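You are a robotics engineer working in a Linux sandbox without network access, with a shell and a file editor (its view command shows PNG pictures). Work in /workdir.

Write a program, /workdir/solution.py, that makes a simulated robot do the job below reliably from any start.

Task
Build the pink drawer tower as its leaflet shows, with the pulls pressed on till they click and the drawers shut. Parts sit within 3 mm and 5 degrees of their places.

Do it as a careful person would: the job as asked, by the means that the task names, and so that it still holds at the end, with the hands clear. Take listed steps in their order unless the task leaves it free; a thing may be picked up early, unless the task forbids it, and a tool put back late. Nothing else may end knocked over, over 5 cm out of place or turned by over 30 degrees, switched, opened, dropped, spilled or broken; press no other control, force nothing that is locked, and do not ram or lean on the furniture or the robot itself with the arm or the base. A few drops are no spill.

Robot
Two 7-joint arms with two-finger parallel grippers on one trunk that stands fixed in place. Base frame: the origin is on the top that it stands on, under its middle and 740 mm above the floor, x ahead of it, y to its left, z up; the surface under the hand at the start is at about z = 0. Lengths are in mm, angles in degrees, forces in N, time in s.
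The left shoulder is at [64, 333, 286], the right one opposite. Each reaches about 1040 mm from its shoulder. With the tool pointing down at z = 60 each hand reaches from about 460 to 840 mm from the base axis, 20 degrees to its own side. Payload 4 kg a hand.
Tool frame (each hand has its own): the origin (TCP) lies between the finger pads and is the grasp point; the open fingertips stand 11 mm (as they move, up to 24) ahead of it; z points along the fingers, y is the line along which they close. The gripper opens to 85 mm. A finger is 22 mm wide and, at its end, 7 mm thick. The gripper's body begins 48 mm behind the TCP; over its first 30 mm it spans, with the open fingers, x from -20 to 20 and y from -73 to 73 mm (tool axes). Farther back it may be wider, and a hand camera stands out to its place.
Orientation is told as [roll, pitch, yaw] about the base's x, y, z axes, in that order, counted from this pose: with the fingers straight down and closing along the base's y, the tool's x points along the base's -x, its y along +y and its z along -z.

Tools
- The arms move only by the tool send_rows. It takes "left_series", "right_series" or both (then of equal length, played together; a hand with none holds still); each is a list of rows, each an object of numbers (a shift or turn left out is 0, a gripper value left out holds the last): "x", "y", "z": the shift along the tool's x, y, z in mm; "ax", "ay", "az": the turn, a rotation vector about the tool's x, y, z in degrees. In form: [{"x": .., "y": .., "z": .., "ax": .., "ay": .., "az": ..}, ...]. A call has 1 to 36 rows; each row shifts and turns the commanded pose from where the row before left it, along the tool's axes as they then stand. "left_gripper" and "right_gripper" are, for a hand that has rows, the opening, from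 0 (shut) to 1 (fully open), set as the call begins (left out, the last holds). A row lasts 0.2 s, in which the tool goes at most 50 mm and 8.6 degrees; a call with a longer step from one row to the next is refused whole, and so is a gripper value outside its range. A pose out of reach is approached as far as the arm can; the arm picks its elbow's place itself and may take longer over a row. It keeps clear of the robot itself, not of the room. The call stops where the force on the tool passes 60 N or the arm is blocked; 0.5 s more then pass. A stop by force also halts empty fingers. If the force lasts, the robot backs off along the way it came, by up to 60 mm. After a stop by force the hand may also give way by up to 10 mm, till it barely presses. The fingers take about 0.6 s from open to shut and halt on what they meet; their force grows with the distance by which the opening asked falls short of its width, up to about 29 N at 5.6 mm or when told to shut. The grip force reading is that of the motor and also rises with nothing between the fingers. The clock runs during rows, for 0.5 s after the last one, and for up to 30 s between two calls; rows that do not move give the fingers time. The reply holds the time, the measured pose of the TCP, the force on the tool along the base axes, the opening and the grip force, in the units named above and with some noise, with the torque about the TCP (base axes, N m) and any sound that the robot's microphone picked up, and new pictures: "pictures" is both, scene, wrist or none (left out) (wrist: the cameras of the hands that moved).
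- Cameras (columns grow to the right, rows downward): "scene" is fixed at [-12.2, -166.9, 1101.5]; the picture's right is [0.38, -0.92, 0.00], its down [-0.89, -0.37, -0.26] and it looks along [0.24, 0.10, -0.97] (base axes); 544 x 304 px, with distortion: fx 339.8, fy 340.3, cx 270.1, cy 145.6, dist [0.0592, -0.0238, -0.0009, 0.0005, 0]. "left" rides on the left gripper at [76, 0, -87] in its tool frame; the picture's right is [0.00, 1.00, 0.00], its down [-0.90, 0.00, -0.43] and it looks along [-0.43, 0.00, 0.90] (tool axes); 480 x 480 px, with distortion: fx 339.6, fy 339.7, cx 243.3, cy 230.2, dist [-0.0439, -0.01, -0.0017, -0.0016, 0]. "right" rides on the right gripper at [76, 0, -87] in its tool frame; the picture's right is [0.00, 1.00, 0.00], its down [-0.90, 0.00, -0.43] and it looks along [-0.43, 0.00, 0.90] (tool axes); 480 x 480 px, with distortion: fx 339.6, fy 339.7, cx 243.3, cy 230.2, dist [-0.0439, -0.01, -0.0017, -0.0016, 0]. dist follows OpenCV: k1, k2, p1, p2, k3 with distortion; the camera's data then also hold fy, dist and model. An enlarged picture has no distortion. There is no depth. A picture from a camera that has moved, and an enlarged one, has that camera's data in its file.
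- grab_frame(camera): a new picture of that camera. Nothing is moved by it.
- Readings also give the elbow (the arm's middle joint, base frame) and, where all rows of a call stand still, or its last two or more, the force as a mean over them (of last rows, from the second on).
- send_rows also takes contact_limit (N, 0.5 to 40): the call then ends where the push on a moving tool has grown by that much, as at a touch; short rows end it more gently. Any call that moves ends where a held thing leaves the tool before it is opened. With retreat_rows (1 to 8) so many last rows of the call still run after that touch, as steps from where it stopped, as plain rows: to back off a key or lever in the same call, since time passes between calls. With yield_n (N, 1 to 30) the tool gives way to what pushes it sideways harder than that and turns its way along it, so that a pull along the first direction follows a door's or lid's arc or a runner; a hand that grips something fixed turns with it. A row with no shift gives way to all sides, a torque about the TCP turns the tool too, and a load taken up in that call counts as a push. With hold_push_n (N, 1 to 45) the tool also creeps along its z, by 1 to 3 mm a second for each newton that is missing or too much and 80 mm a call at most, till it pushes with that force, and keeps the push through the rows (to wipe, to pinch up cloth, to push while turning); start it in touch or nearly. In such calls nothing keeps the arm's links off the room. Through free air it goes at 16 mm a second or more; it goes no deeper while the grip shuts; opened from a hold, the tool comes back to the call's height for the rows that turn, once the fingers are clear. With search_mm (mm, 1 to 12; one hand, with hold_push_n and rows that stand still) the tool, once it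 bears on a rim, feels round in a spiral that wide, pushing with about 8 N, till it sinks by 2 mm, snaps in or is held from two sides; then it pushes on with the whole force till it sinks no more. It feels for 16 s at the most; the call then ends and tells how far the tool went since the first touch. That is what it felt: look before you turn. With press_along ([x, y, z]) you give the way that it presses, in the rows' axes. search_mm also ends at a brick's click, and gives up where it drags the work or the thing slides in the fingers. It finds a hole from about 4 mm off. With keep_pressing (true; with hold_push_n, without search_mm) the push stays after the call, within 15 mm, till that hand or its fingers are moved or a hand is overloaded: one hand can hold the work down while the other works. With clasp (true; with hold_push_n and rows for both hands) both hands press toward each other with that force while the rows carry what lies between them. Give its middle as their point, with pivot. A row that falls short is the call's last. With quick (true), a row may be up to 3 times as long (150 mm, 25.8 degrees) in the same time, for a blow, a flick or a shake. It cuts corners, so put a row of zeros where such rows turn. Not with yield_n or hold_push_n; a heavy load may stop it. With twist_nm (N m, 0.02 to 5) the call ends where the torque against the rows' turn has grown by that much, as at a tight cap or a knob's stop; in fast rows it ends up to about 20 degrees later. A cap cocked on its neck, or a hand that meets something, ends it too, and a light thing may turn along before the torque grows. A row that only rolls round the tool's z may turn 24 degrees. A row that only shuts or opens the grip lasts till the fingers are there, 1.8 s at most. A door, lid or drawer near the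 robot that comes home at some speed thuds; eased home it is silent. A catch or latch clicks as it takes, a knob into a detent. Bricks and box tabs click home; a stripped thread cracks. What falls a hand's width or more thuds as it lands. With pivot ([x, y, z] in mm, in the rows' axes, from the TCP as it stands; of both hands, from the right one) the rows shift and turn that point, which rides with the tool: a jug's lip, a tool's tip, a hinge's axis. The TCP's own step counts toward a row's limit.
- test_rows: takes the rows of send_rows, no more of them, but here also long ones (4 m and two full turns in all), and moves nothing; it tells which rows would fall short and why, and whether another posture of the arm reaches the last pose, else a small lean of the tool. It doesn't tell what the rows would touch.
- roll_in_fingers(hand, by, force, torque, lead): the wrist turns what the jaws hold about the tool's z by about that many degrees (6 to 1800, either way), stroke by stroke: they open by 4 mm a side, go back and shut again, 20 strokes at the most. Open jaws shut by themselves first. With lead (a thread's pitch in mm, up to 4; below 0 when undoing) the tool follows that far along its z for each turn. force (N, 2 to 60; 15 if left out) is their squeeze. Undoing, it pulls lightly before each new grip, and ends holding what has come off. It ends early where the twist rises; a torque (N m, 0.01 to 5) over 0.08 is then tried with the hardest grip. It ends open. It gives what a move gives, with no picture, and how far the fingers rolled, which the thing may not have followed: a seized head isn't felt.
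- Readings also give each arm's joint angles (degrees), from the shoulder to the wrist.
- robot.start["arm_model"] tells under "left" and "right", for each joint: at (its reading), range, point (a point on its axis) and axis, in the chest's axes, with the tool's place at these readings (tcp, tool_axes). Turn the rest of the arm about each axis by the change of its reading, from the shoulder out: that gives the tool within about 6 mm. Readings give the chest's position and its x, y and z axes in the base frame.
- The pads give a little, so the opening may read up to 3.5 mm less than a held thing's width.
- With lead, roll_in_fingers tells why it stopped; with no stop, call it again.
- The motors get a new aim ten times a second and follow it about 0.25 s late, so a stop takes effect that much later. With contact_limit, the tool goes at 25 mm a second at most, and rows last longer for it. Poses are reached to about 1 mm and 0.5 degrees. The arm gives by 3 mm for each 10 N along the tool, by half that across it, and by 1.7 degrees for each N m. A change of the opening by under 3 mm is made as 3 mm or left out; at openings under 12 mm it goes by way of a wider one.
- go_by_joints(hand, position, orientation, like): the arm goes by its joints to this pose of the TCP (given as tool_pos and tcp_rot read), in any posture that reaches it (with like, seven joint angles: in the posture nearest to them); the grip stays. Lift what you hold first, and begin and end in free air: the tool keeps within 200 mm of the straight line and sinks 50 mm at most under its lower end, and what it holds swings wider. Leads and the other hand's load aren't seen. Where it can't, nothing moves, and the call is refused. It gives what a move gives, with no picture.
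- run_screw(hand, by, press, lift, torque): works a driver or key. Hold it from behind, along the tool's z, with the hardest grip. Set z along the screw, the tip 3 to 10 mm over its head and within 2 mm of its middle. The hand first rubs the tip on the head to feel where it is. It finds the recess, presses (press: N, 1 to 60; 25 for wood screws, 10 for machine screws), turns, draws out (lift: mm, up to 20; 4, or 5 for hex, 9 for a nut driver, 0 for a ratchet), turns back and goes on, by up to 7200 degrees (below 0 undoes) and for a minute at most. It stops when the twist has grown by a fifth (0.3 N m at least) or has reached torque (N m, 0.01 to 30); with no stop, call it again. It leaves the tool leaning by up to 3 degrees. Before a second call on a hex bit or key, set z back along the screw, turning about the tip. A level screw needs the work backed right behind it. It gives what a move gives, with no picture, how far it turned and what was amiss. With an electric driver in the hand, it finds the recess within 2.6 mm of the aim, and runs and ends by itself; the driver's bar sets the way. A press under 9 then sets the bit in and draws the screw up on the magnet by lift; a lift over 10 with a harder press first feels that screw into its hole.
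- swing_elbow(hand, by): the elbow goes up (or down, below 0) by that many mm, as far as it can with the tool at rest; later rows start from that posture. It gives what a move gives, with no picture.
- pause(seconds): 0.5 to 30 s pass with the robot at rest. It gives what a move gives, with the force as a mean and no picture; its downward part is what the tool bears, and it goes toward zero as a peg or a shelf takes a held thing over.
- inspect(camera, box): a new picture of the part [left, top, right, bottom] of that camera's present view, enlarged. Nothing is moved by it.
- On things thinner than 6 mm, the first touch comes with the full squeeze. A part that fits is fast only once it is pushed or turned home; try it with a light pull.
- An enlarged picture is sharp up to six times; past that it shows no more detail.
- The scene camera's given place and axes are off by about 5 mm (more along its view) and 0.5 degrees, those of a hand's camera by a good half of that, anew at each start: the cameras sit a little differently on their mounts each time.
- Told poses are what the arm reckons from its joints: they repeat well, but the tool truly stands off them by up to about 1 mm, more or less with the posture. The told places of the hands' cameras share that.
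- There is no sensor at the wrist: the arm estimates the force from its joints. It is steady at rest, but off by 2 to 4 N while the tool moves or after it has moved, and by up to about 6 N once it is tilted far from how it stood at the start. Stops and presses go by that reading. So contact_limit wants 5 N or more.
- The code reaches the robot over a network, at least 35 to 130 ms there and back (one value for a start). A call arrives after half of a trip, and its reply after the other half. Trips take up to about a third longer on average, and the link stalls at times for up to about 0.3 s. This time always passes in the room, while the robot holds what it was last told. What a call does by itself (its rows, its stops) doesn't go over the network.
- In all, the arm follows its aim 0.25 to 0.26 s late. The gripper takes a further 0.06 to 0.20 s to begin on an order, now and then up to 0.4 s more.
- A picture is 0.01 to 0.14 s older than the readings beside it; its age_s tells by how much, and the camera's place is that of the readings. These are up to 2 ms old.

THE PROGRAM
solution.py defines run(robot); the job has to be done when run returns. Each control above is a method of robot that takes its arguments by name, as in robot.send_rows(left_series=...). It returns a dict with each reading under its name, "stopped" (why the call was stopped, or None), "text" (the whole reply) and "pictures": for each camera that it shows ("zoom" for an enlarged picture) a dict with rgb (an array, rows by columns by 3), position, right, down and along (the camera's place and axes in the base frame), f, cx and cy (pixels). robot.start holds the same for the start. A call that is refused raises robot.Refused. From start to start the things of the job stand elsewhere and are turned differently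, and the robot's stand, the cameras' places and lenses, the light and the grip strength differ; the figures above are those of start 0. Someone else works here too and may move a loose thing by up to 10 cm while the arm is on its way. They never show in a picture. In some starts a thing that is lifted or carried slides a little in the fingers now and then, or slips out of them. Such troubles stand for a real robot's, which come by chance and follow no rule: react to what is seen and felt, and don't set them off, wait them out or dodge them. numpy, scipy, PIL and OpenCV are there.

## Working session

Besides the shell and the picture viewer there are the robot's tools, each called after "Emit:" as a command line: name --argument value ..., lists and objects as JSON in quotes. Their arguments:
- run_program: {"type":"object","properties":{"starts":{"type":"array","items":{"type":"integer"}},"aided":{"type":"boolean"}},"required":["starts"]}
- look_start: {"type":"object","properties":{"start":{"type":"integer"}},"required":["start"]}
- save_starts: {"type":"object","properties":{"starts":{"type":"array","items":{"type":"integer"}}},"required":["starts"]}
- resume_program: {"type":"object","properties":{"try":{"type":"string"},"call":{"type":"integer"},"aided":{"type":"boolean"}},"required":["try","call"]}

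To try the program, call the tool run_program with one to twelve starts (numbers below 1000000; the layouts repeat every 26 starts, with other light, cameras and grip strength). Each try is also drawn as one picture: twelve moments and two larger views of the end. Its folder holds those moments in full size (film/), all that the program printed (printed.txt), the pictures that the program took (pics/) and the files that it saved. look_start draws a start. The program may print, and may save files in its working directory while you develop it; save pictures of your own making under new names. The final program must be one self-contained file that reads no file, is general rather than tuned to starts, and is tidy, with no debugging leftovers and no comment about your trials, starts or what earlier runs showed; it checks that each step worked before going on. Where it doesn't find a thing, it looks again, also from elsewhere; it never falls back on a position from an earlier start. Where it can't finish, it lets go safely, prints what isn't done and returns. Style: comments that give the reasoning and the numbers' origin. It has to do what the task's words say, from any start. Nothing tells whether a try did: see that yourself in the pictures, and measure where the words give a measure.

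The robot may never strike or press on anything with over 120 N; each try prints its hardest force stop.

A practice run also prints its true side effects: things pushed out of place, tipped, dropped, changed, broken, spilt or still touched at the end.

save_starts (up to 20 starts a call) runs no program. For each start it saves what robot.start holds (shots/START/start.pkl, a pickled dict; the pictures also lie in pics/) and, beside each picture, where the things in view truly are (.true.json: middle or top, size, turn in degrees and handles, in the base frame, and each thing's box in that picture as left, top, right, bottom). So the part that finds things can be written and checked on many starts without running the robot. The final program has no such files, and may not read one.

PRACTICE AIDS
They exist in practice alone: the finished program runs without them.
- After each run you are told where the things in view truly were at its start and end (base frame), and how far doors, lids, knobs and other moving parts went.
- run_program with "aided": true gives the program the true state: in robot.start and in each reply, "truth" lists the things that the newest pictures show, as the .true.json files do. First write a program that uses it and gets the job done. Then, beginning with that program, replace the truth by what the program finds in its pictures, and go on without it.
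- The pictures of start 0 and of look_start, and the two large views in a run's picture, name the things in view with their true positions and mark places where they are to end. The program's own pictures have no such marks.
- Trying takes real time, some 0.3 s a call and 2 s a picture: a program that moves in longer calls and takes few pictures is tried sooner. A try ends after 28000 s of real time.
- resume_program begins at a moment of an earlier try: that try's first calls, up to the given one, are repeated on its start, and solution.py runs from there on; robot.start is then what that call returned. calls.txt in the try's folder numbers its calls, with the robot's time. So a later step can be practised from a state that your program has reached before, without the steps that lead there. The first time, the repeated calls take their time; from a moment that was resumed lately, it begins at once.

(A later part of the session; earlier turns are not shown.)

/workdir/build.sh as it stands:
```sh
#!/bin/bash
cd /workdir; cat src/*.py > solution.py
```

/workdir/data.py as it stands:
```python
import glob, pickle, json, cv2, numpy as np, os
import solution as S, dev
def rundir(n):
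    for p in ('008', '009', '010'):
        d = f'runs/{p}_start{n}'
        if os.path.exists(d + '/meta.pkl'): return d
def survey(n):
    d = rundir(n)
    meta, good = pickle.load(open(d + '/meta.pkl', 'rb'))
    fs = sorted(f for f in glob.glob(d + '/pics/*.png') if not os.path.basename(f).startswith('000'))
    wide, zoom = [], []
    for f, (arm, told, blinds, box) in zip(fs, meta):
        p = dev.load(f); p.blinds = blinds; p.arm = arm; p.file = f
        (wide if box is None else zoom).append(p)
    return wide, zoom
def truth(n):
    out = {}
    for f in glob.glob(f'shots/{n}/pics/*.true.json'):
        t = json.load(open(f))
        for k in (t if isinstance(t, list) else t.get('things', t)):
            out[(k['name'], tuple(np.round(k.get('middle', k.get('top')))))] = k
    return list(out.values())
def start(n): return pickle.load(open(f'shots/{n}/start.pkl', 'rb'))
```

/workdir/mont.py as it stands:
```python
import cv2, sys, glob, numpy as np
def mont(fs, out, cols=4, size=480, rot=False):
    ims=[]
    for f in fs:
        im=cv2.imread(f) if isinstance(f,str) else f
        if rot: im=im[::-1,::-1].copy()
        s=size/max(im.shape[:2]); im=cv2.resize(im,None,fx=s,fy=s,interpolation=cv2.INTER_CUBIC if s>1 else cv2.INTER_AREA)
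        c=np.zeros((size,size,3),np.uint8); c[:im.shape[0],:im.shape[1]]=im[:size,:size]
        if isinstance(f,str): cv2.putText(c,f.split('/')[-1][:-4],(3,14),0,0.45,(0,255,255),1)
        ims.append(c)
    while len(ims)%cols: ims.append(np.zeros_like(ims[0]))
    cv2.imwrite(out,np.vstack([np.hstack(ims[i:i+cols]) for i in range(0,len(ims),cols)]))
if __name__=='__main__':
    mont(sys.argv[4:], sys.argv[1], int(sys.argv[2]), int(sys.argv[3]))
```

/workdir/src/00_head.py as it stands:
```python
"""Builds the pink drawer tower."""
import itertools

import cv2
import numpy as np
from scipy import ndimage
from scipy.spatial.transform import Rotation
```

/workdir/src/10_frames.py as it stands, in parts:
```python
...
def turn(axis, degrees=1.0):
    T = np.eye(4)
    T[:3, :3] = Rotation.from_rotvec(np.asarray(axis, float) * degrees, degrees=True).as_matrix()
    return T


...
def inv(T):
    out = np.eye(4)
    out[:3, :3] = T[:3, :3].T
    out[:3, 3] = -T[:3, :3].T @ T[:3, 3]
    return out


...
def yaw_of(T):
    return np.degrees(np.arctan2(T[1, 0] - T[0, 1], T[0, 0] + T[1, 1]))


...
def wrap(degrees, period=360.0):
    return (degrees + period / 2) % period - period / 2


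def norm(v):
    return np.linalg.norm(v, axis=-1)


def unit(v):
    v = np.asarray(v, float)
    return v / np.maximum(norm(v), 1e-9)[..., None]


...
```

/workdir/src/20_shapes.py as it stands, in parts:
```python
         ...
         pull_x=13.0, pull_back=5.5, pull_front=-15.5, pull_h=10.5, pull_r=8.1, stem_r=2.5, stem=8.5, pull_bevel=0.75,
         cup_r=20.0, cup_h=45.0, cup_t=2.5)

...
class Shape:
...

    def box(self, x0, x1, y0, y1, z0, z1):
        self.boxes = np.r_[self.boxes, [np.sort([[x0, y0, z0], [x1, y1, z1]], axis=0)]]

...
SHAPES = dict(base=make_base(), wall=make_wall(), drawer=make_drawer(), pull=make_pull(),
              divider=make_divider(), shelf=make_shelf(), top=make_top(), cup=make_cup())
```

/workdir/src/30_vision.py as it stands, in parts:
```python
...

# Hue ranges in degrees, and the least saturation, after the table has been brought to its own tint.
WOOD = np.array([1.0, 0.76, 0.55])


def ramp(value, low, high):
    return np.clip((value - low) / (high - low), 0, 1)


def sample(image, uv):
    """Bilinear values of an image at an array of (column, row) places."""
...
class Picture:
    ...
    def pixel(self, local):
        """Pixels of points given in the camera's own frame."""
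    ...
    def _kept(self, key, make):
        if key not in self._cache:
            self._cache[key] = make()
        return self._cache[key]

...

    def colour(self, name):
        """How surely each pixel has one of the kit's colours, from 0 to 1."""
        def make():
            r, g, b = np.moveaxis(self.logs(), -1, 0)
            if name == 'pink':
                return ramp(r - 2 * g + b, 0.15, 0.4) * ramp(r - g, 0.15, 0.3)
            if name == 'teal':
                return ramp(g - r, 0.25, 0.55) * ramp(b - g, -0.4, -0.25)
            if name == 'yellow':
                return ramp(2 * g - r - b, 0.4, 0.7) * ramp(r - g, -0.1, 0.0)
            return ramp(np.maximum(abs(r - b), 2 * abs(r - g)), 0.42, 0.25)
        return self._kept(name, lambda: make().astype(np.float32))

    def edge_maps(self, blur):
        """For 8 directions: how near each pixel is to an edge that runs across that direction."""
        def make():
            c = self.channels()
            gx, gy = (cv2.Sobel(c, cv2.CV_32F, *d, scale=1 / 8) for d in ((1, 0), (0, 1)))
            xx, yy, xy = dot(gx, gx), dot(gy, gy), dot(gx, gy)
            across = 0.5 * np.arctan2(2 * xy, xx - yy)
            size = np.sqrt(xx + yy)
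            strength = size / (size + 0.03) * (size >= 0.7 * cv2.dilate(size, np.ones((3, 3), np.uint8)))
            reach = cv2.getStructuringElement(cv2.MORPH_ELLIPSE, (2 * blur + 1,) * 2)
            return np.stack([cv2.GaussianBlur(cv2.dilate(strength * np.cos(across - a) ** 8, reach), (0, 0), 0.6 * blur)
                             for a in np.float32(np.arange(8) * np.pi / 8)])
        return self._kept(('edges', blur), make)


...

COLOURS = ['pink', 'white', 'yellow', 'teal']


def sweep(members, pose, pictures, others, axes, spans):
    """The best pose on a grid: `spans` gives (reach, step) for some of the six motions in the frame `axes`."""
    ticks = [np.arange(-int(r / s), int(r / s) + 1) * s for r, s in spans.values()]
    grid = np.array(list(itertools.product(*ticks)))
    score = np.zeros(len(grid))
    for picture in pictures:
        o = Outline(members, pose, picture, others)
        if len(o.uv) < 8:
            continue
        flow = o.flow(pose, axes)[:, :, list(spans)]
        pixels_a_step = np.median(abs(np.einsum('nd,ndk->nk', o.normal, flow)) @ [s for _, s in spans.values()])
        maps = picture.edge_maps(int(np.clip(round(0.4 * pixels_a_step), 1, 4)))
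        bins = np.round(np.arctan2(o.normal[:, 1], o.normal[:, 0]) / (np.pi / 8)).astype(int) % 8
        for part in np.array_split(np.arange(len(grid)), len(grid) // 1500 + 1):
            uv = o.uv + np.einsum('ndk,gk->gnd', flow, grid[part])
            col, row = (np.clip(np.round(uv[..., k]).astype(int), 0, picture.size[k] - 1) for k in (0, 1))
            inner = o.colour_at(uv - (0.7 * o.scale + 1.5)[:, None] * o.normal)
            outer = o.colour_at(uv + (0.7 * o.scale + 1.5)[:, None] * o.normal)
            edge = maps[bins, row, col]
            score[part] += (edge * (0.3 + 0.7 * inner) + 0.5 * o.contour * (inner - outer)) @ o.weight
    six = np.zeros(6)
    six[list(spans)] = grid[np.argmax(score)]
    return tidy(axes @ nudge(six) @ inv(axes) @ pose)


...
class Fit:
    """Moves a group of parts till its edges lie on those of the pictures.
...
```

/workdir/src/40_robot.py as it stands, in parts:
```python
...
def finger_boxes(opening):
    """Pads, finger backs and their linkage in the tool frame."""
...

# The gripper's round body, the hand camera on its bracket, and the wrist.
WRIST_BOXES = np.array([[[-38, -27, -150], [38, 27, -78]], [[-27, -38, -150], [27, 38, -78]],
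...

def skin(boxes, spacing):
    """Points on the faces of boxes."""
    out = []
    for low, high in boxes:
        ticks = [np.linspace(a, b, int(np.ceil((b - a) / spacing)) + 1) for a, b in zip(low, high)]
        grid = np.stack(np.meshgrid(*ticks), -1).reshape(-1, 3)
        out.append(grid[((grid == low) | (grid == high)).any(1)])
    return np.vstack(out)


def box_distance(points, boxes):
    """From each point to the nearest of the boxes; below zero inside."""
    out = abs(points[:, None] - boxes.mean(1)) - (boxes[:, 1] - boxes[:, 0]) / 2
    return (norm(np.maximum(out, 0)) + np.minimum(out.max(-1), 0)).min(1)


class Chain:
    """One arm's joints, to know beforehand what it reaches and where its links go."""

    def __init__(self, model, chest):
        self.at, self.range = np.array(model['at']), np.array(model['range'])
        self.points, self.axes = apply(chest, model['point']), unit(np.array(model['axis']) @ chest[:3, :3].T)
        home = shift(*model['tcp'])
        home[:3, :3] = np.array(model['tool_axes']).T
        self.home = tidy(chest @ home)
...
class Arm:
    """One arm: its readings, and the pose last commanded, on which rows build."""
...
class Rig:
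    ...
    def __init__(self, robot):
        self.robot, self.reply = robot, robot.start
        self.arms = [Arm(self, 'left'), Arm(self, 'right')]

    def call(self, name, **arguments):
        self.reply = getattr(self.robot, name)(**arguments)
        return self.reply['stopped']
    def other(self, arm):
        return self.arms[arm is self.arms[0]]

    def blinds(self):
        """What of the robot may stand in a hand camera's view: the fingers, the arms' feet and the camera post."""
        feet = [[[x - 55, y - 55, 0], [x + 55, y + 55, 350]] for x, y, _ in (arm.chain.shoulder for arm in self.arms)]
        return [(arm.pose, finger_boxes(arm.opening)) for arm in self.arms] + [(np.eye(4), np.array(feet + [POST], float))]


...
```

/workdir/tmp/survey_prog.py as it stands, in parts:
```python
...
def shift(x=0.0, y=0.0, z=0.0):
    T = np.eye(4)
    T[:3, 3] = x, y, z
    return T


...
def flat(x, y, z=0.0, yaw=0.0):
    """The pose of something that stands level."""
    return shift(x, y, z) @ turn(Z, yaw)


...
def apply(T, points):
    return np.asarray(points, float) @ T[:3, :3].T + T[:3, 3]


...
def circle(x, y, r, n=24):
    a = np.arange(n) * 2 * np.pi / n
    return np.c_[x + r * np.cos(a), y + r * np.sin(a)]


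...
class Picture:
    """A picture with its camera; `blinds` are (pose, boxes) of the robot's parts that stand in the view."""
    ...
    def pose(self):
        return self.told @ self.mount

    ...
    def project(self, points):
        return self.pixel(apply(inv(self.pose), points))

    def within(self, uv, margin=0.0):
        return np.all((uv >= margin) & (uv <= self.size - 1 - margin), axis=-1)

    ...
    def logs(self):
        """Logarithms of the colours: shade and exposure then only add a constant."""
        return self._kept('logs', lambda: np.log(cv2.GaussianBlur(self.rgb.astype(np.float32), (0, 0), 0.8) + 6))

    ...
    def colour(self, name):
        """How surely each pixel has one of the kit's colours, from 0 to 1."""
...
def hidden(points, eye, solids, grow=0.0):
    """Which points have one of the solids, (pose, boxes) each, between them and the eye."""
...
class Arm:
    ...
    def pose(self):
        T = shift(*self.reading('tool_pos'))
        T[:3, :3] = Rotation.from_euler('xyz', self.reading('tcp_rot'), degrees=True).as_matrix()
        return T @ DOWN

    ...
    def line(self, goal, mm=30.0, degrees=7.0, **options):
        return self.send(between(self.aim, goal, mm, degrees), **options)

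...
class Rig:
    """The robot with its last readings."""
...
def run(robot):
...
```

View /workdir/tmp/m.png

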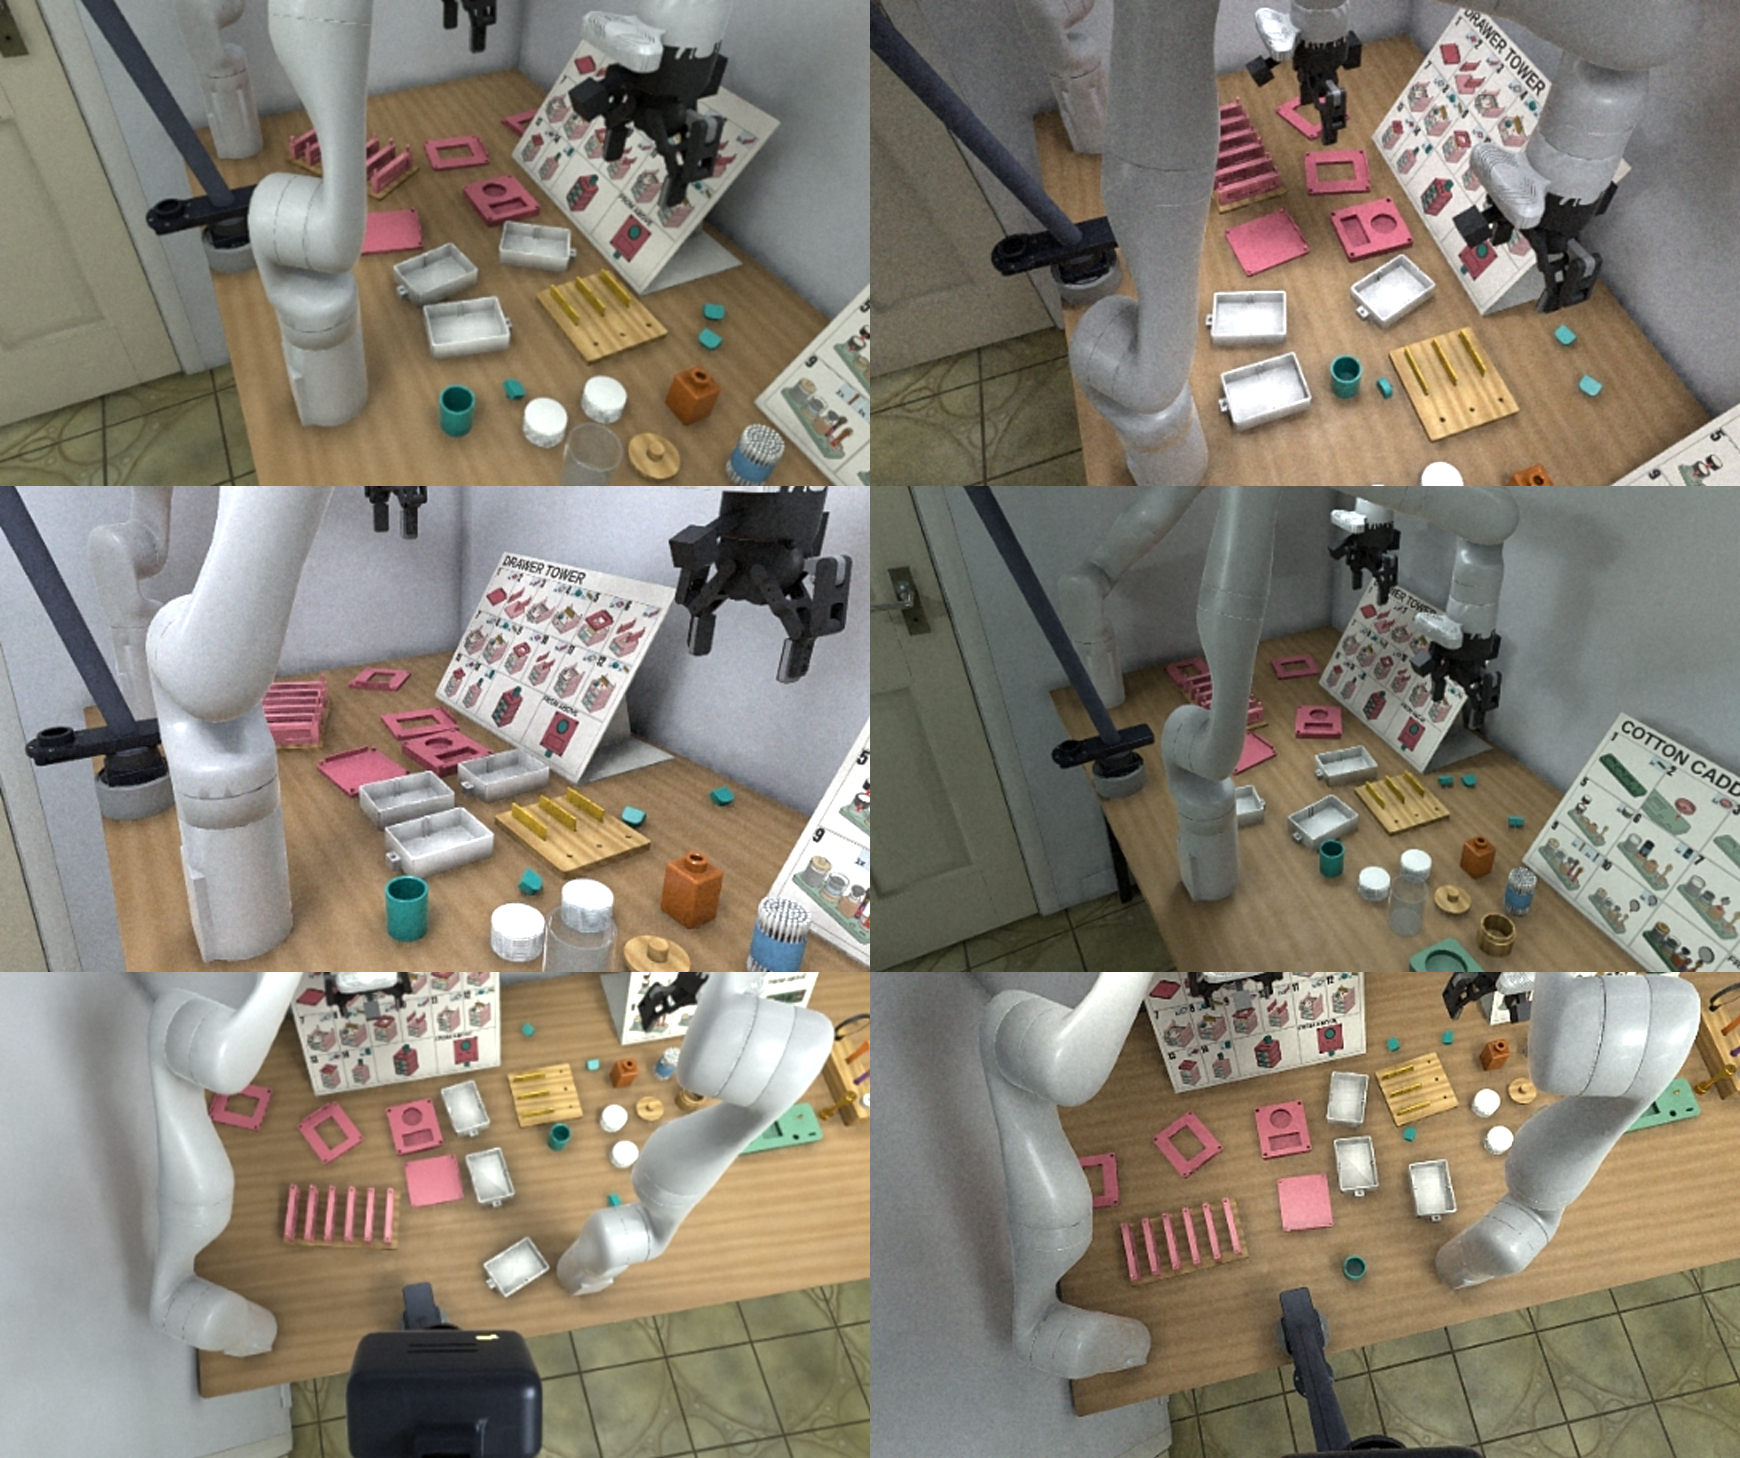

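```bash
cd /workdir && cat > t5.py <<'EOF'
import data, cv2, numpy as np, solution as S, itertools
from mont import mont
class R: pass
def draw(im, p, pose, boxes, k, off, col):
    for lo, hi in boxes:
        c = np.array(list(itertools.product(*zip(lo, hi))))
        uv = (p.project(S.apply(pose, c)) - off + .5) * k
        for i in range(8):
            for b in (1, 2, 4):
                if not i & b: cv2.line(im, tuple(uv[i].astype(int)), tuple(uv[i | b].astype(int)), col, 1, cv2.LINE_AA)
ims = []
for n, what in ((21, 'right'), (4, 'right'), (10, 'right'), (21, 'post'), (4, 'post'), (12,'post')):
    r = R(); r.start = data.start(n); rig = S.Rig(r); p = S.Picture(r.start['pictures']['scene'])
    arm = rig.arms[1]
    c = p.project(S.apply(arm.pose, [30, 0, -100]) if what != 'post' else np.array([0, 0, 110.]))
    off = np.round(c - 75).astype(int); k = 4
    big = cv2.copyMakeBorder(p.rgb[..., ::-1], 200, 200, 200, 200, cv2.BORDER_CONSTANT)
    im = cv2.resize(big[off[1]+200:off[1]+350, off[0]+200:off[0]+350], None, fx=k, fy=k, interpolation=cv2.INTER_CUBIC)
    im = (255*(im/255.)**0.55).astype(np.uint8)
    if what == 'post':
        draw(im, p, np.eye(4), [S.POST], k, off, (0, 255, 0))
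        a=np.array([[0,0,100.],[-170,0,600]]); uv=(p.project(a)-off+.5)*k; cv2.line(im, tuple(uv[0].astype(int)), tuple(uv[1].astype(int)), (0,0,255))
    else:
        draw(im, p, arm.pose, S.WRIST_BOXES, k, off, (0, 255, 0))
    ims.append(im)
mont(ims, 'tmp/m.png', 3, 600)
EOF
python3 t5.py
```

```text
(no output)
```

View /workdir/tmp/m.png

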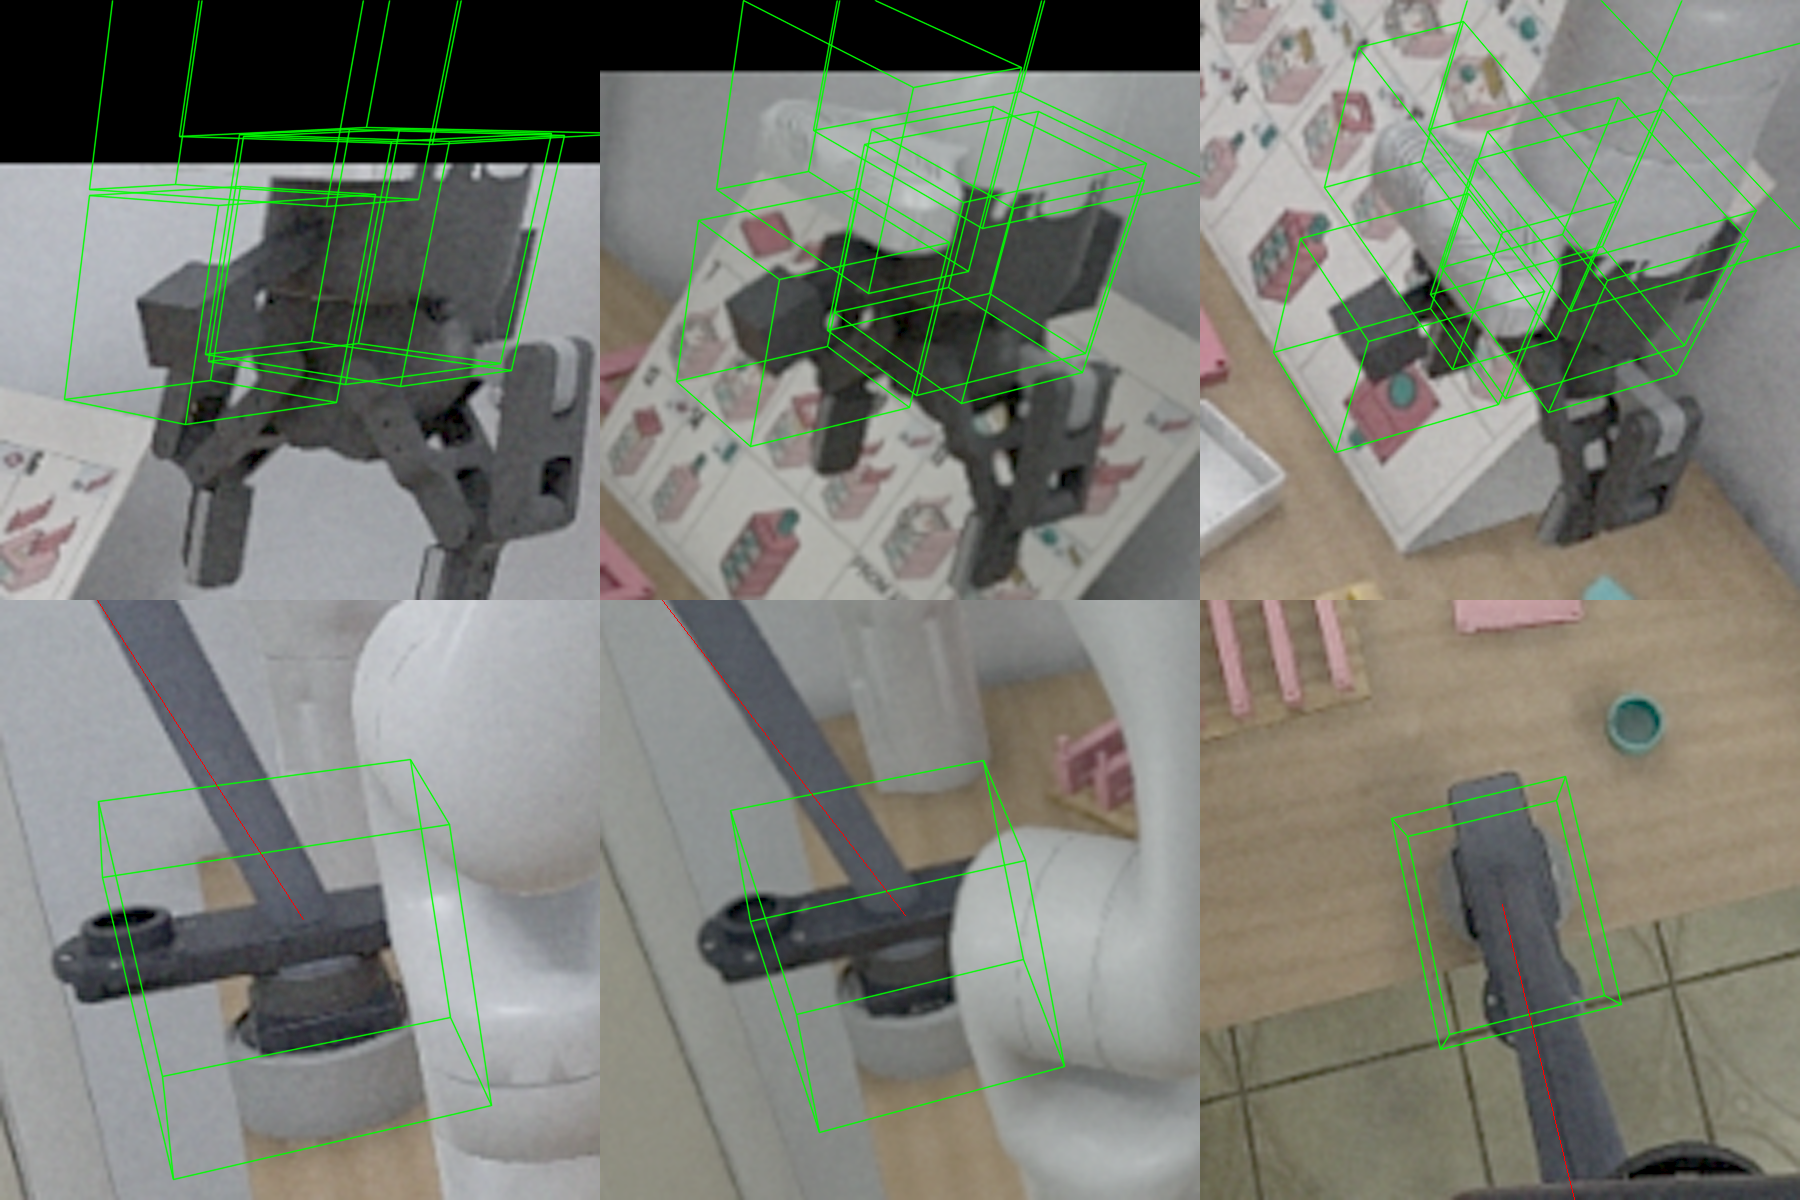

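```bash
cd /workdir && python3 - <<'EOF'
import re
s=open('data.py').read()
s=s.replace("k.get('middle', k.get('top'))","k['centre']")
s+='''
KINDS={'tower base':'base','side wall':'wall','tower drawer':'drawer','drawer divider':'divider','tower shelf':'shelf','tower top':'top','brush cup':'cup'}
def parts(n):
    out=[]
    for t in truth(n):
        k=KINDS.get(t['name'])
        if k is None: continue
        T=S.flat(*t['centre'][:2], t['foot_top_z'][0], t['yaw'])
        if k=='drawer': T=T@S.shift(0,5.5,0)
        out.append((k,T))
    return out
'''
open('data.py','w').write(s)
EOF
cat > t6.py <<'EOF'
import data, cv2, numpy as np, solution as S, collections
import matplotlib; matplotlib.use('Agg'); import matplotlib.pyplot as plt
print(collections.Counter(t['name'] for n in range(26) for t in data.truth(n)))
st = collections.defaultdict(list)
for n in range(26):
    wide, zoom = data.survey(n); P = data.parts(n)
    for p in wide + zoom:
        L = p.logs(); c = np.stack([L[..., 0] - L[..., 1], L[..., 2] - L[..., 1]], -1)
        w = (c[..., 0] > 0.05) & (c[..., 0] < 0.45) & (c[..., 1] < -0.1) & (c[..., 1] > -0.7) & (L[...,1] > 3.3)
        if w.mean() < 0.1: continue
        wood = np.median(c[w], 0); st['woodmed'].append(np.r_[wood, 0, 0])
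        def add(name, pts):
            pts = np.atleast_2d(pts); uv = p.project(pts); ok = p.within(uv, 3) & ~S.hidden(pts, p.pose[:3, 3], p.blinds, 8) & (uv[:,1]<430)
            for u in uv[ok]:
                v = c[int(u[1]), int(u[0])]; st[name].append(np.r_[v, v - wood])
        for k, T in P:
            if k == 'base': add('pink', S.apply(T, [[0, 0, 8], [20, 20, 8]]))
            if k == 'shelf': add('pink', S.apply(T, [[38, 0, 7], [-38, 0, 7]])); add('wood', S.apply(T, [0, 0, 0]))
            if k == 'top': add('pinkdeep', S.apply(T, [[0, 22, 8], [0, -28, 8]]))
            if k == 'drawer': add('white', S.apply(T, [[0, 20, 12], [0, -20, 12]]))
        te = p.colour('teal') > 0.5
        te = cv2.erode(te.astype(np.uint8), np.ones((5, 5))) > 0
        if te.any():
            for v in c[te][np.random.randint(te.sum(), size=4)]: st['teal'].append(np.r_[v, v - wood])
        ye = cv2.erode((p.colour('yellow') > 0.5).astype(np.uint8), np.ones((3, 3))) > 0
        if ye.any():
            for v in c[ye][np.random.randint(ye.sum(), size=4)]: st['yellow'].append(np.r_[v, v - wood])
fig, ax = plt.subplots(1, 2, figsize=(16, 8))
for k, v in st.items():
    v = np.array(v)
    ax[0].plot(v[:, 0], v[:, 1], '.', ms=2, label=k); ax[1].plot(v[:, 2], v[:, 3], '.', ms=2)
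ax[0].legend(markerscale=6)
for a in ax: a.grid(); a.set_xlim(-1.5, 1.2); a.set_ylim(-1.6, 0.9)
plt.tight_layout(); plt.savefig('tmp/m.png', dpi=90)
EOF
python3 t6.py
```

```text
Traceback (most recent call last):
  File "/workdir/t6.py", line 2, in <module>
    import matplotlib; matplotlib.use('Agg'); import matplotlib.pyplot as plt
    ^^^^^^^^^^^^^^^^^
ModuleNotFoundError: No module named 'matplotlib'
```

```bash
cd /workdir && python3 - <<'EOF'
s=open('t6.py').read()
s=s.replace("import matplotlib; matplotlib.use('Agg'); import matplotlib.pyplot as plt\n","")
s=s[:s.index('fig, ax')]+'''
cols=dict(woodmed=(0,0,0),pink=(180,100,255),wood=(40,90,150),pinkdeep=(0,0,220),white=(150,150,150),teal=(140,140,0),yellow=(0,190,220))
ims=[]
for o in (0,2):
    im=np.full((750,750,3),255,np.uint8); f=lambda x,y:(int((x+1.6)*250),int((1.0-y)*250))
    for g in np.arange(-2,2,0.25):
        cv2.line(im,f(g,-3),f(g,3),(230,230,230)); cv2.line(im,f(-3,g),f(3,g),(230,230,230)); cv2.putText(im,str(g),(f(g,0)[0]-10,745),0,.35,(0,0,0)); cv2.putText(im,str(g),(0,f(0,g)[1]),0,.35,(0,0,0))
    for k,v in st.items():
        for r in v: cv2.circle(im,f(r[o],r[o+1]),1,cols[k],-1)
    ims.append(im)
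cv2.imwrite('tmp/m.png',np.hstack(ims))
'''
open('t6.py','w').write(s)
EOF
python3 t6.py
```

```text
Counter({'side wall': 156, 'tower drawer': 78, 'drawer divider': 78, 'tower shelf': 52, 'tower base': 26, 'tower top': 26})
```

View /workdir/tmp/m.png

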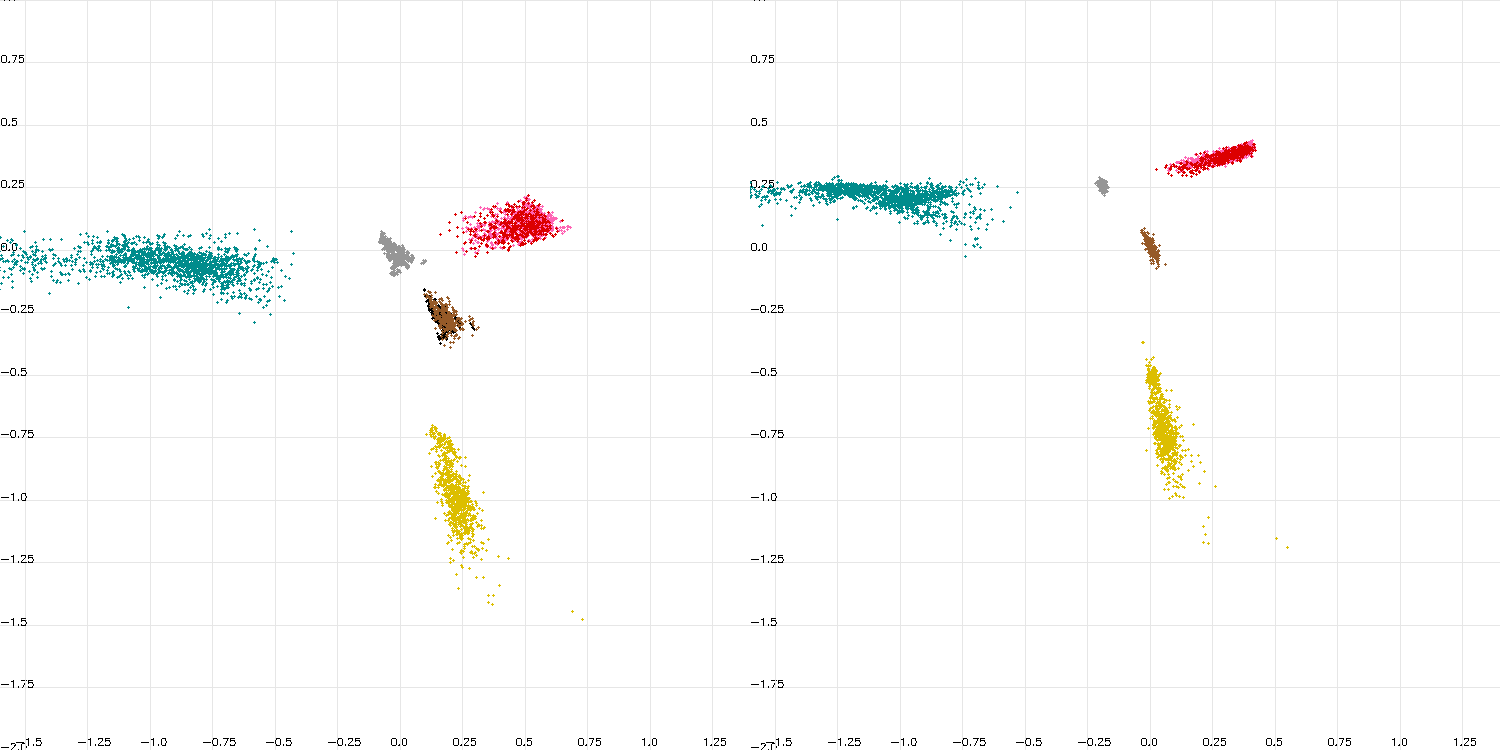

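```bash
cd /workdir && python3 - <<'EOF'
s=open('src/30_vision.py').read()
s=s.replace('''# Hue ranges in degrees, and the least saturation, after the table has been brought to its own tint.
WOOD = np.array([1.0, 0.76, 0.55])
''','''COLOURS = ['pink', 'white', 'yellow', 'teal']
WOOD = np.array([0.18, -0.27], np.float32)  # the table's log(red / green) and log(blue / green) in neutral light
''')
s=s.replace('''COLOURS = ['pink', 'white', 'yellow', 'teal']


def sweep''','''def sweep''')
a=s.index("    def colour(self, name):"); b=s.index("    def edge_maps")
s=s[:a]+'''    def tints(self):
        """Redness and blueness, counted from the table's, which takes out the camera's colour cast."""
        def make():
            r, g, b = np.moveaxis(self.logs(), -1, 0)
            tints, wood = np.stack([r - g, b - g], -1), WOOD
            for reach in (0.16, 0.1):
                table = tints[::4, ::4][(norm(tints[::4, ::4] - wood) < reach) & (g[::4, ::4] > 3.3)]
                if len(table) > 500:
                    wood = np.median(table, axis=0)
            return np.moveaxis(tints - wood, -1, 0)
        return self._kept('tints', make)

    def colour(self, name):
        """How surely each pixel has a colour, from 0 to 1. Counted from the table, white lies at (-0.19, 0.26),
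        pink from (0.05, 0.3) to (0.4, 0.4), teal beyond (-0.5, 0.2) and yellow beyond (0, -0.45)."""
        def make():
            red, blue = self.tints()
            if name == 'pink':
                return ramp(blue, 0.12, 0.24) * ramp(red, -0.12, -0.02)
            if name == 'teal':
                return ramp(red, -0.35, -0.55) * ramp(blue, -0.05, 0.08)
            if name == 'yellow':
                return ramp(blue, -0.25, -0.42) * ramp(red, 0.35, 0.22)
            if name == 'white':
                return ramp(blue, 0.09, 0.18) * ramp(red, 0.0, -0.1) * ramp(red, -0.45, -0.3)
            if name == 'board':
                return ramp(blue, 0.09, 0.05) * ramp(abs(red), 0.2, 0.12)
            return ramp(abs(blue), 0.13, 0.07) * ramp(abs(red + 0.3 * blue), 0.08, 0.04)
        return self._kept(name, lambda: make().astype(np.float32))

    def open_view(self):
        """1 where no part of the robot stands in the view."""
        def make():
            mask, back = np.ones(self.rgb.shape[:2], np.uint8), inv(self.pose)
            for pose, boxes in self.blinds:
                for box in boxes:
                    local = apply(back @ pose, skin([box], 40))
                    local = local[local[:, 2] > 0.3 * norm(local)]
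                    if len(local) > 2:
                        cv2.fillConvexPoly(mask, cv2.convexHull(np.int32(self.pixel(local))), 0)
            return cv2.erode(mask, np.ones((13, 13), np.uint8), borderValue=1).astype(np.float32)
        return self._kept('open', make)

    def shows(self, points, margin=2.0):
        """The pixels of points, and which of them are in plain view."""
        local = apply(inv(self.pose), points)
        uv = self.pixel(local)
        return uv, self.within(uv, margin) & (local[..., 2] > 0) & (sample(self.open_view(), uv) > 0.5)

'''+s[b:]
open('src/30_vision.py','w').write(s)

s=open('src/40_robot.py').read()
a=s.index("def skin("); b=s.index("class Chain")
helpers=s[a:b]; s=s[:a]+s[b:]
a=s.index("# The gripper's round body"); b=s.index("class Chain")
s=s[:a]+'''# The gripper's round body, the hand camera on its bracket, the wrist and the sensor housing on it.
WRIST_BOXES = np.array([[[-38, -27, -150], [38, 27, -78]], [[-27, -38, -150], [27, 38, -78]],
                        [[30, -17, -130], [98, 17, -78]], [[-46, -46, -350], [46, 46, -150]],
                        [[40, -48, -172], [80, 48, -130]]], float)

# The mast between the arms: its foot, its clamp and its pole, which leans backwards.
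MAST_BOXES = np.array([[[-52, -52, 0], [52, 52, 70]], [[-125, -26, 70], [84, 26, 115]],
                       [[-90, -22, 115], [22, 22, 330]], [[-200, -22, 330], [-40, 22, 700]]], float)


'''+s[b:]
a=s.index("    def blinds(self):")
s=s[:a]+'''    def blinds(self):
        """What of the robot may stand in a hand camera's view."""
        return [(arm.pose, finger_boxes(arm.opening)) for arm in self.arms] + [(np.eye(4), self.trunk)]
'''
s=s.replace("""        self.arms = [Arm(self, 'left'), Arm(self, 'right')]
""","""        self.arms = [Arm(self, 'left'), Arm(self, 'right')]
        feet = [[[x - 50, y - 50, 0], [x + 50, y + 50, 350]] for x, y, _ in (arm.chain.shoulder for arm in self.arms)]
        self.trunk = np.r_[feet, MAST_BOXES]
""")
open('src/40_robot.py','w').write(s)
s=open('src/10_frames.py').read()
s=s.rstrip()+'\n\n\n'+helpers.rstrip()+'\n'
open('src/10_frames.py','w').write(s)
EOF
cat > src/45_find.py <<'EOF'


# ------------------------------------------------------------------ finding the parts

KIT = dict(base=1, wall=6, drawer=3, pull=3, divider=3, shelf=2, top=1, cup=1)


def lying(kind, rotation, support=0.0):
    """The pose of a part that is turned so and rests on a level support."""
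    return shift(z=support - apply(rotation, SHAPES[kind].edges[:, :3])[:, 2].min()) @ rotation


# The ways in which the parts lie about. Walls stand in a rack 8 mm high and dividers in slots 4 mm above the table.
# A pull leans on its stem (30 degrees follow from its sizes) or stands on its flat back.
RESTS = {kind: [np.eye(4)] for kind in KIT}
RESTS.update(wall=[shift(z=8)], divider=[shift(z=4)], pull=[lying('pull', turn(X, a)) for a in (30.4, -90)])


class Part:
    def __init__(self, kind, pose):
        self.kind, self.shape, self.pose = kind, SHAPES[kind], pose

    @property
    def members(self):
        return [(self.shape, np.eye(4))]

    @property
    def solid(self):
        return self.pose, self.shape.boxes

    @property
    def middle(self):
        return apply(self.pose, self.shape.middle)

    def overlaps(self, other):
        """Whether the two fill the same space, as two readings of one thing do."""
        return any(np.mean(box_distance(apply(inv(b.pose) @ a.pose, a.shape.edges[::3, :3]), b.shape.bounds[None]) < -0.5) > 0.1
                   for a, b in ((self, other), (other, self))) or norm(self.middle - other.middle) < 10


def steepness(picture, points):
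    """The cosine of the angle between the view and the vertical."""
    return unit(picture.pose[:3, 3] - points)[..., 2]


def best_views(pictures, part, count):
    """The pictures that show the part most fully and most steeply."""
    points = apply(part.pose, part.shape.edges[::5, :3])
    worth = np.array([p.shows(points)[1].mean() ** 3 * steepness(p, part.middle) ** 2 for p in pictures])
    return [pictures[k] for k in np.argsort(-worth)[:count] if worth[k] > 0.2]


def plan_view(pictures, colour, level, corner, cells, cell):
    """A map of a colour at some height, rows along y; the steeper a view, the more it counts."""
    grid = np.stack(np.meshgrid(*(corner[k] + cell * np.arange(cells[k]) for k in (0, 1)), [level]), -1)[:, :, 0]
    total, weight = np.zeros((2,) + grid.shape[:2], np.float32)
    for picture in pictures:
        steep = steepness(picture, grid)
        near = steep > 0.6
        if near.any():
            uv, shown = picture.shows(grid[near])
            total[near] += shown * steep[near] ** 8 * sample(picture.colour(colour), uv)
            weight[near] += shown * steep[near] ** 8
    return total / np.maximum(weight, 1e-3)


def stencil(kind, pose, cell):
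    """The part seen from above, counting for it, in a border of 6 mm that counts against it."""
    shape = SHAPES[kind]
    half = int(norm(apply(pose, shape.edges[:, :3])[:, :2]).max() / cell) + 5
    mask = np.zeros((2 * half + 1,) * 2, np.uint8)
    for box in shape.boxes:
        corners = apply(pose, skin([box], 1000))[:, :2] / cell + half
        cv2.fillConvexPoly(mask, cv2.convexHull(np.int32(16 * corners)), 1, shift=4)
    border = cv2.dilate(mask, cv2.getStructuringElement(cv2.MORPH_ELLIPSE, (2 * round(6 / cell) + 1,) * 2)) - mask
    return np.float32(mask / mask.sum() - border / border.sum())


def hunches(kind, rest, pictures, low, high, cell=2.0):
    """Poses between the corners low and high at which the kind's colour has its outline, the likeliest first."""
    shape = SHAPES[kind]
    level = np.percentile(apply(rest, shape.edges[:, :3])[:, 2], 60)
    view = plan_view(pictures, shape.colour, level, low, np.int32((high - low) / cell), cell)
    yaws = np.arange(0, 180, 6) if shape.radius > 35 else [0]
    best, which = np.full(view.shape, -1, np.float32), np.zeros(view.shape)
    for yaw in yaws:
        score = cv2.filter2D(view, -1, stencil(kind, turn(Z, yaw) @ rest, cell), borderType=cv2.BORDER_CONSTANT)
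        which[score > best], best = yaw, np.maximum(best, score)
    rows, cols = np.nonzero((best > 0.22) & (best >= ndimage.maximum_filter(best, int(40 / cell))))
    return [flat(low[0] + cell * c, low[1] + cell * r, 0, which[r, c]) @ rest
            for r, c in sorted(zip(rows, cols), key=lambda rc: -best[rc])[:KIT[kind] + 4]]


def level_axes(pose):
    """Level axes through a pose's origin, x as near to its own as can be."""
    return flat(*pose[:3, 3], np.degrees(np.arctan2(pose[1, 0], pose[0, 0])))


def fit_resting(part, pictures, others=(), reach=6.0, angle=4.0, loose=False):
    """Fits a part that has kept its way of lying; if `loose`, it may lean on something."""
    step = max(1.5, reach / 8)
    spans = {0: (reach, step), 1: (reach, step)}
    if part.kind != 'cup':
        spans[5] = (angle, max(70 / part.shape.radius, angle / 12))
    spread = (20, 20, 4, 15, 15, 20) if loose else (20, 20, 1, 0.2, 0.2, 20)
    return Fit(part.members, part.pose, pictures, spread, others, level_axes(part.pose), spans)


def merit(fit):
    """Millimetres of edge that were found, less a share of those that were missed."""
    return fit.seen * (fit.match - 0.25)


def search(kinds, pictures, known, low, high):
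    """Parts of these kinds that the pictures show besides the known ones, no more than the kit has."""
    guesses = []
    for kind in kinds:
        for rest in RESTS[kind]:
            for pose in hunches(kind, rest, pictures, low, high):
                part = Part(kind, pose)
                views = best_views(pictures, part, 3)
                if not views or any(part.overlaps(k) for k in known):
                    continue
                tries = []
                for yaw in dict(wall=[0], divider=[0], cup=[0], pull=range(0, 360, 45)).get(kind, [0, 180]):
                    part.pose = shift(*part.middle) @ turn(Z, yaw) @ shift(*-part.middle) @ pose
                    # The cameras' mounts may be off, so each picture gets a fit of its own.
                    tries.append([fit_resting(part, [p], angle=24 if kind == 'pull' else 4) for p in views])
                    part.pose = pose
                fits = max(tries, key=lambda t: sum(map(merit, t)))
                spots = np.array([apply(f.pose, part.shape.middle) for f in fits])
                # A print on a leaflet stands higher than the table, so that the views disagree on its place.
                agree = norm(spots - np.median(spots, 0)) < 9
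                match = np.mean([f.match for f in fits] * agree)
                if match > 0.28:
                    part.pose = max(fits, key=merit).pose
                    part.match = match
                    guesses.append((np.mean([merit(f) for f in fits] * agree), part))
    found = []
    for _, part in sorted(guesses, key=lambda g: -g[0]):
        if sum(p.kind == part.kind for p in known + found) < KIT[part.kind] and not any(part.overlaps(p) for p in found):
            found.append(part)
    return found
EOF
python3 - <<'EOF'
s=open('/workdir/src/20_shapes.py').read()
s=s.replace('''    def box(self, x0''','''    @functools.cached_property
    def bounds(self):
        return np.array([self.boxes[:, 0].min(0), self.boxes[:, 1].max(0)])

    @property
    def middle(self):
        return self.bounds.mean(0)

    @property
    def radius(self):
        return norm(self.bounds[1] - self.bounds[0]) / 2

    def box(self, x0''',1).replace("cup_h=45.0","cup_h=48.0")
open('/workdir/src/20_shapes.py','w').write(s)
s=open('/workdir/src/00_head.py').read()
s=s.replace("import itertools","import functools\nimport itertools")
open('/workdir/src/00_head.py','w').write(s)
EOF
./build.sh
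cat > t7.py <<'EOF'
import data, cv2, numpy as np, solution as S, sys, time, pickle
for n in map(int, sys.argv[1:]):
    wide, zoom = data.survey(n); P = data.parts(n); t0 = time.time()
    found = S.search(list(S.KIT), wide, [], np.array([0, -650.]), np.array([800, 750.]))
    out = []
    for k, T in P:
        c = [f for f in found if f.kind == k and S.norm(f.pose[:2, 3] - T[:2, 3]) < 10]
        if not c: out.append(f'MISS {k}'); continue
        d = S.wrap(S.yaw_of(c[0].pose) - S.yaw_of(T), 180 if k in ('wall', 'divider') else 360)
        if abs(d) > 3: out.append(f'{k} yaw {d:.0f}')
    print(n, f'{time.time()-t0:.0f}s', len(found), out, {k: [round(float(f.match), 2) for f in found if f.kind == k] for k in S.KIT}, flush=True)
    pickle.dump([(f.kind, f.pose) for f in found], open(f'tmp/found{n}.pkl', 'wb'))
EOF
python3 t7.py 0 1
```

```text
0 45s 20 ['drawer yaw 179'] {'base': [0.63], 'wall': [0.56, 0.54, 0.54, 0.53, 0.51, 0.47], 'drawer': [0.59, 0.58, 0.51], 'pull': [0.62, 0.59, 0.55], 'divider': [0.66, 0.63, 0.4], 'shelf': [0.6, 0.59], 'top': [0.66], 'cup': [0.51]}
1 41s 20 ['drawer yaw 180'] {'base': [0.6], 'wall': [0.56, 0.55, 0.51, 0.5, 0.49, 0.44], 'drawer': [0.55, 0.55, 0.52], 'pull': [0.6, 0.51, 0.5], 'divider': [0.63, 0.45, 0.48], 'shelf': [0.61, 0.6], 'top': [0.6], 'cup': [0.44]}
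```

```bash
cd /workdir && python3 - <<'EOF'
s=open('src/45_find.py').read()
s=s.replace("part.pose = shift(*part.middle) @ turn(Z, yaw) @ shift(*-part.middle) @ pose","pivot = part.middle if kind == 'pull' else pose[:3, 3]\n                    part.pose = shift(*pivot) @ turn(Z, yaw) @ shift(*-pivot) @ pose")
open('src/45_find.py','w').write(s)
EOF
./build.sh; python3 -c "
import cProfile,pstats,sys
sys.argv=['t7','0']
cProfile.run(open('t7.py').read(),'tmp/prof')
pstats.Stats('tmp/prof').sort_stats('cumtime').print_stats(28)" | cut -c1-150 | grep -v '^$'; python3 -c "import scipy,numpy,cv2;print(scipy.__version__,numpy.__version__,cv2.__version__)"
```

```text
0 52s 20 [] {'base': [0.63], 'wall': [0.56, 0.54, 0.54, 0.53, 0.51, 0.47], 'drawer': [0.64, 0.58, 0.58], 'pull': [0.62, 0.59, 0.55], 'divider': [0.66,
Sun Dec 27 07:26:02 2026    tmp/prof
         6327750 function calls (6311028 primitive calls) in 53.618 seconds
   Ordered by: cumulative time
   List reduced from 2407 to 28 due to restriction <28>
   ncalls  tottime  percall  cumtime  percall filename:lineno(function)
    402/1    0.005    0.000   53.622   53.622 {built-in method builtins.exec}
        1    0.014    0.014   52.415   52.415 /workdir/solution.py:927(search)
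      467    0.007    0.000   38.762    0.083 /workdir/solution.py:912(fit_resting)
      467    0.332    0.001   38.723    0.083 /workdir/solution.py:584(__init__)
      467    2.489    0.005   16.211    0.035 /workdir/solution.py:539(sweep)
        9    0.215    0.024   13.341    1.482 /workdir/solution.py:892(hunches)
     4203    1.105    0.000   12.471    0.003 /workdir/solution.py:474(__init__)
     8406    4.015    0.000    9.539    0.001 /workdir/solution.py:508(colour_at)
        9    1.642    0.182    7.830    0.870 /workdir/solution.py:866(plan_view)
    20782    0.216    0.000    7.365    0.000 /workdir/solution.py:323(sample)
    12609    2.494    0.000    6.703    0.001 /workdir/solution.py:456(hidden)
   158122    6.362    0.000    6.362    0.000 {method 'reduce' of 'numpy.ufunc' objects}
    47512    4.085    0.000    5.217    0.000 /workdir/solution.py:351(pixel)
     3736    0.306    0.000    5.216    0.001 /workdir/solution.py:564(pull_of_edges)
     3736    0.806    0.000    4.827    0.001 /workdir/solution.py:522(peaks)
      212    4.792    0.023    4.792    0.023 {filter2D}
    46233    0.134    0.000    4.402    0.000 /workdir/solution.py:363(project)
     4203    0.244    0.000    4.119    0.001 /workdir/solution.py:516(flow)
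     1024    0.127    0.000    3.739    0.004 /workdir/solution.py:435(shows)
    20782    3.227    0.000    3.227    0.000 {built-in method numpy.ascontiguousarray}
    20782    2.768    0.000    2.768    0.000 {remap}
21361/21249    0.019    0.000    2.551    0.000 /workdir/solution.py:378(_kept)
    38321    0.082    0.000    2.395    0.000 /workdir/solution.py:76(norm)
    21757    0.561    0.000    2.206    0.000 /workdir/solution.py:80(unit)
      467    0.002    0.000    2.177    0.005 /workdir/solution.py:441(edge_maps)
       16    1.645    0.103    2.171    0.136 /workdir/solution.py:443(make)
     1024    0.381    0.000    1.957    0.002 /workdir/solution.py:854(steepness)
1.16.1 2.3.5 4.12.0
```

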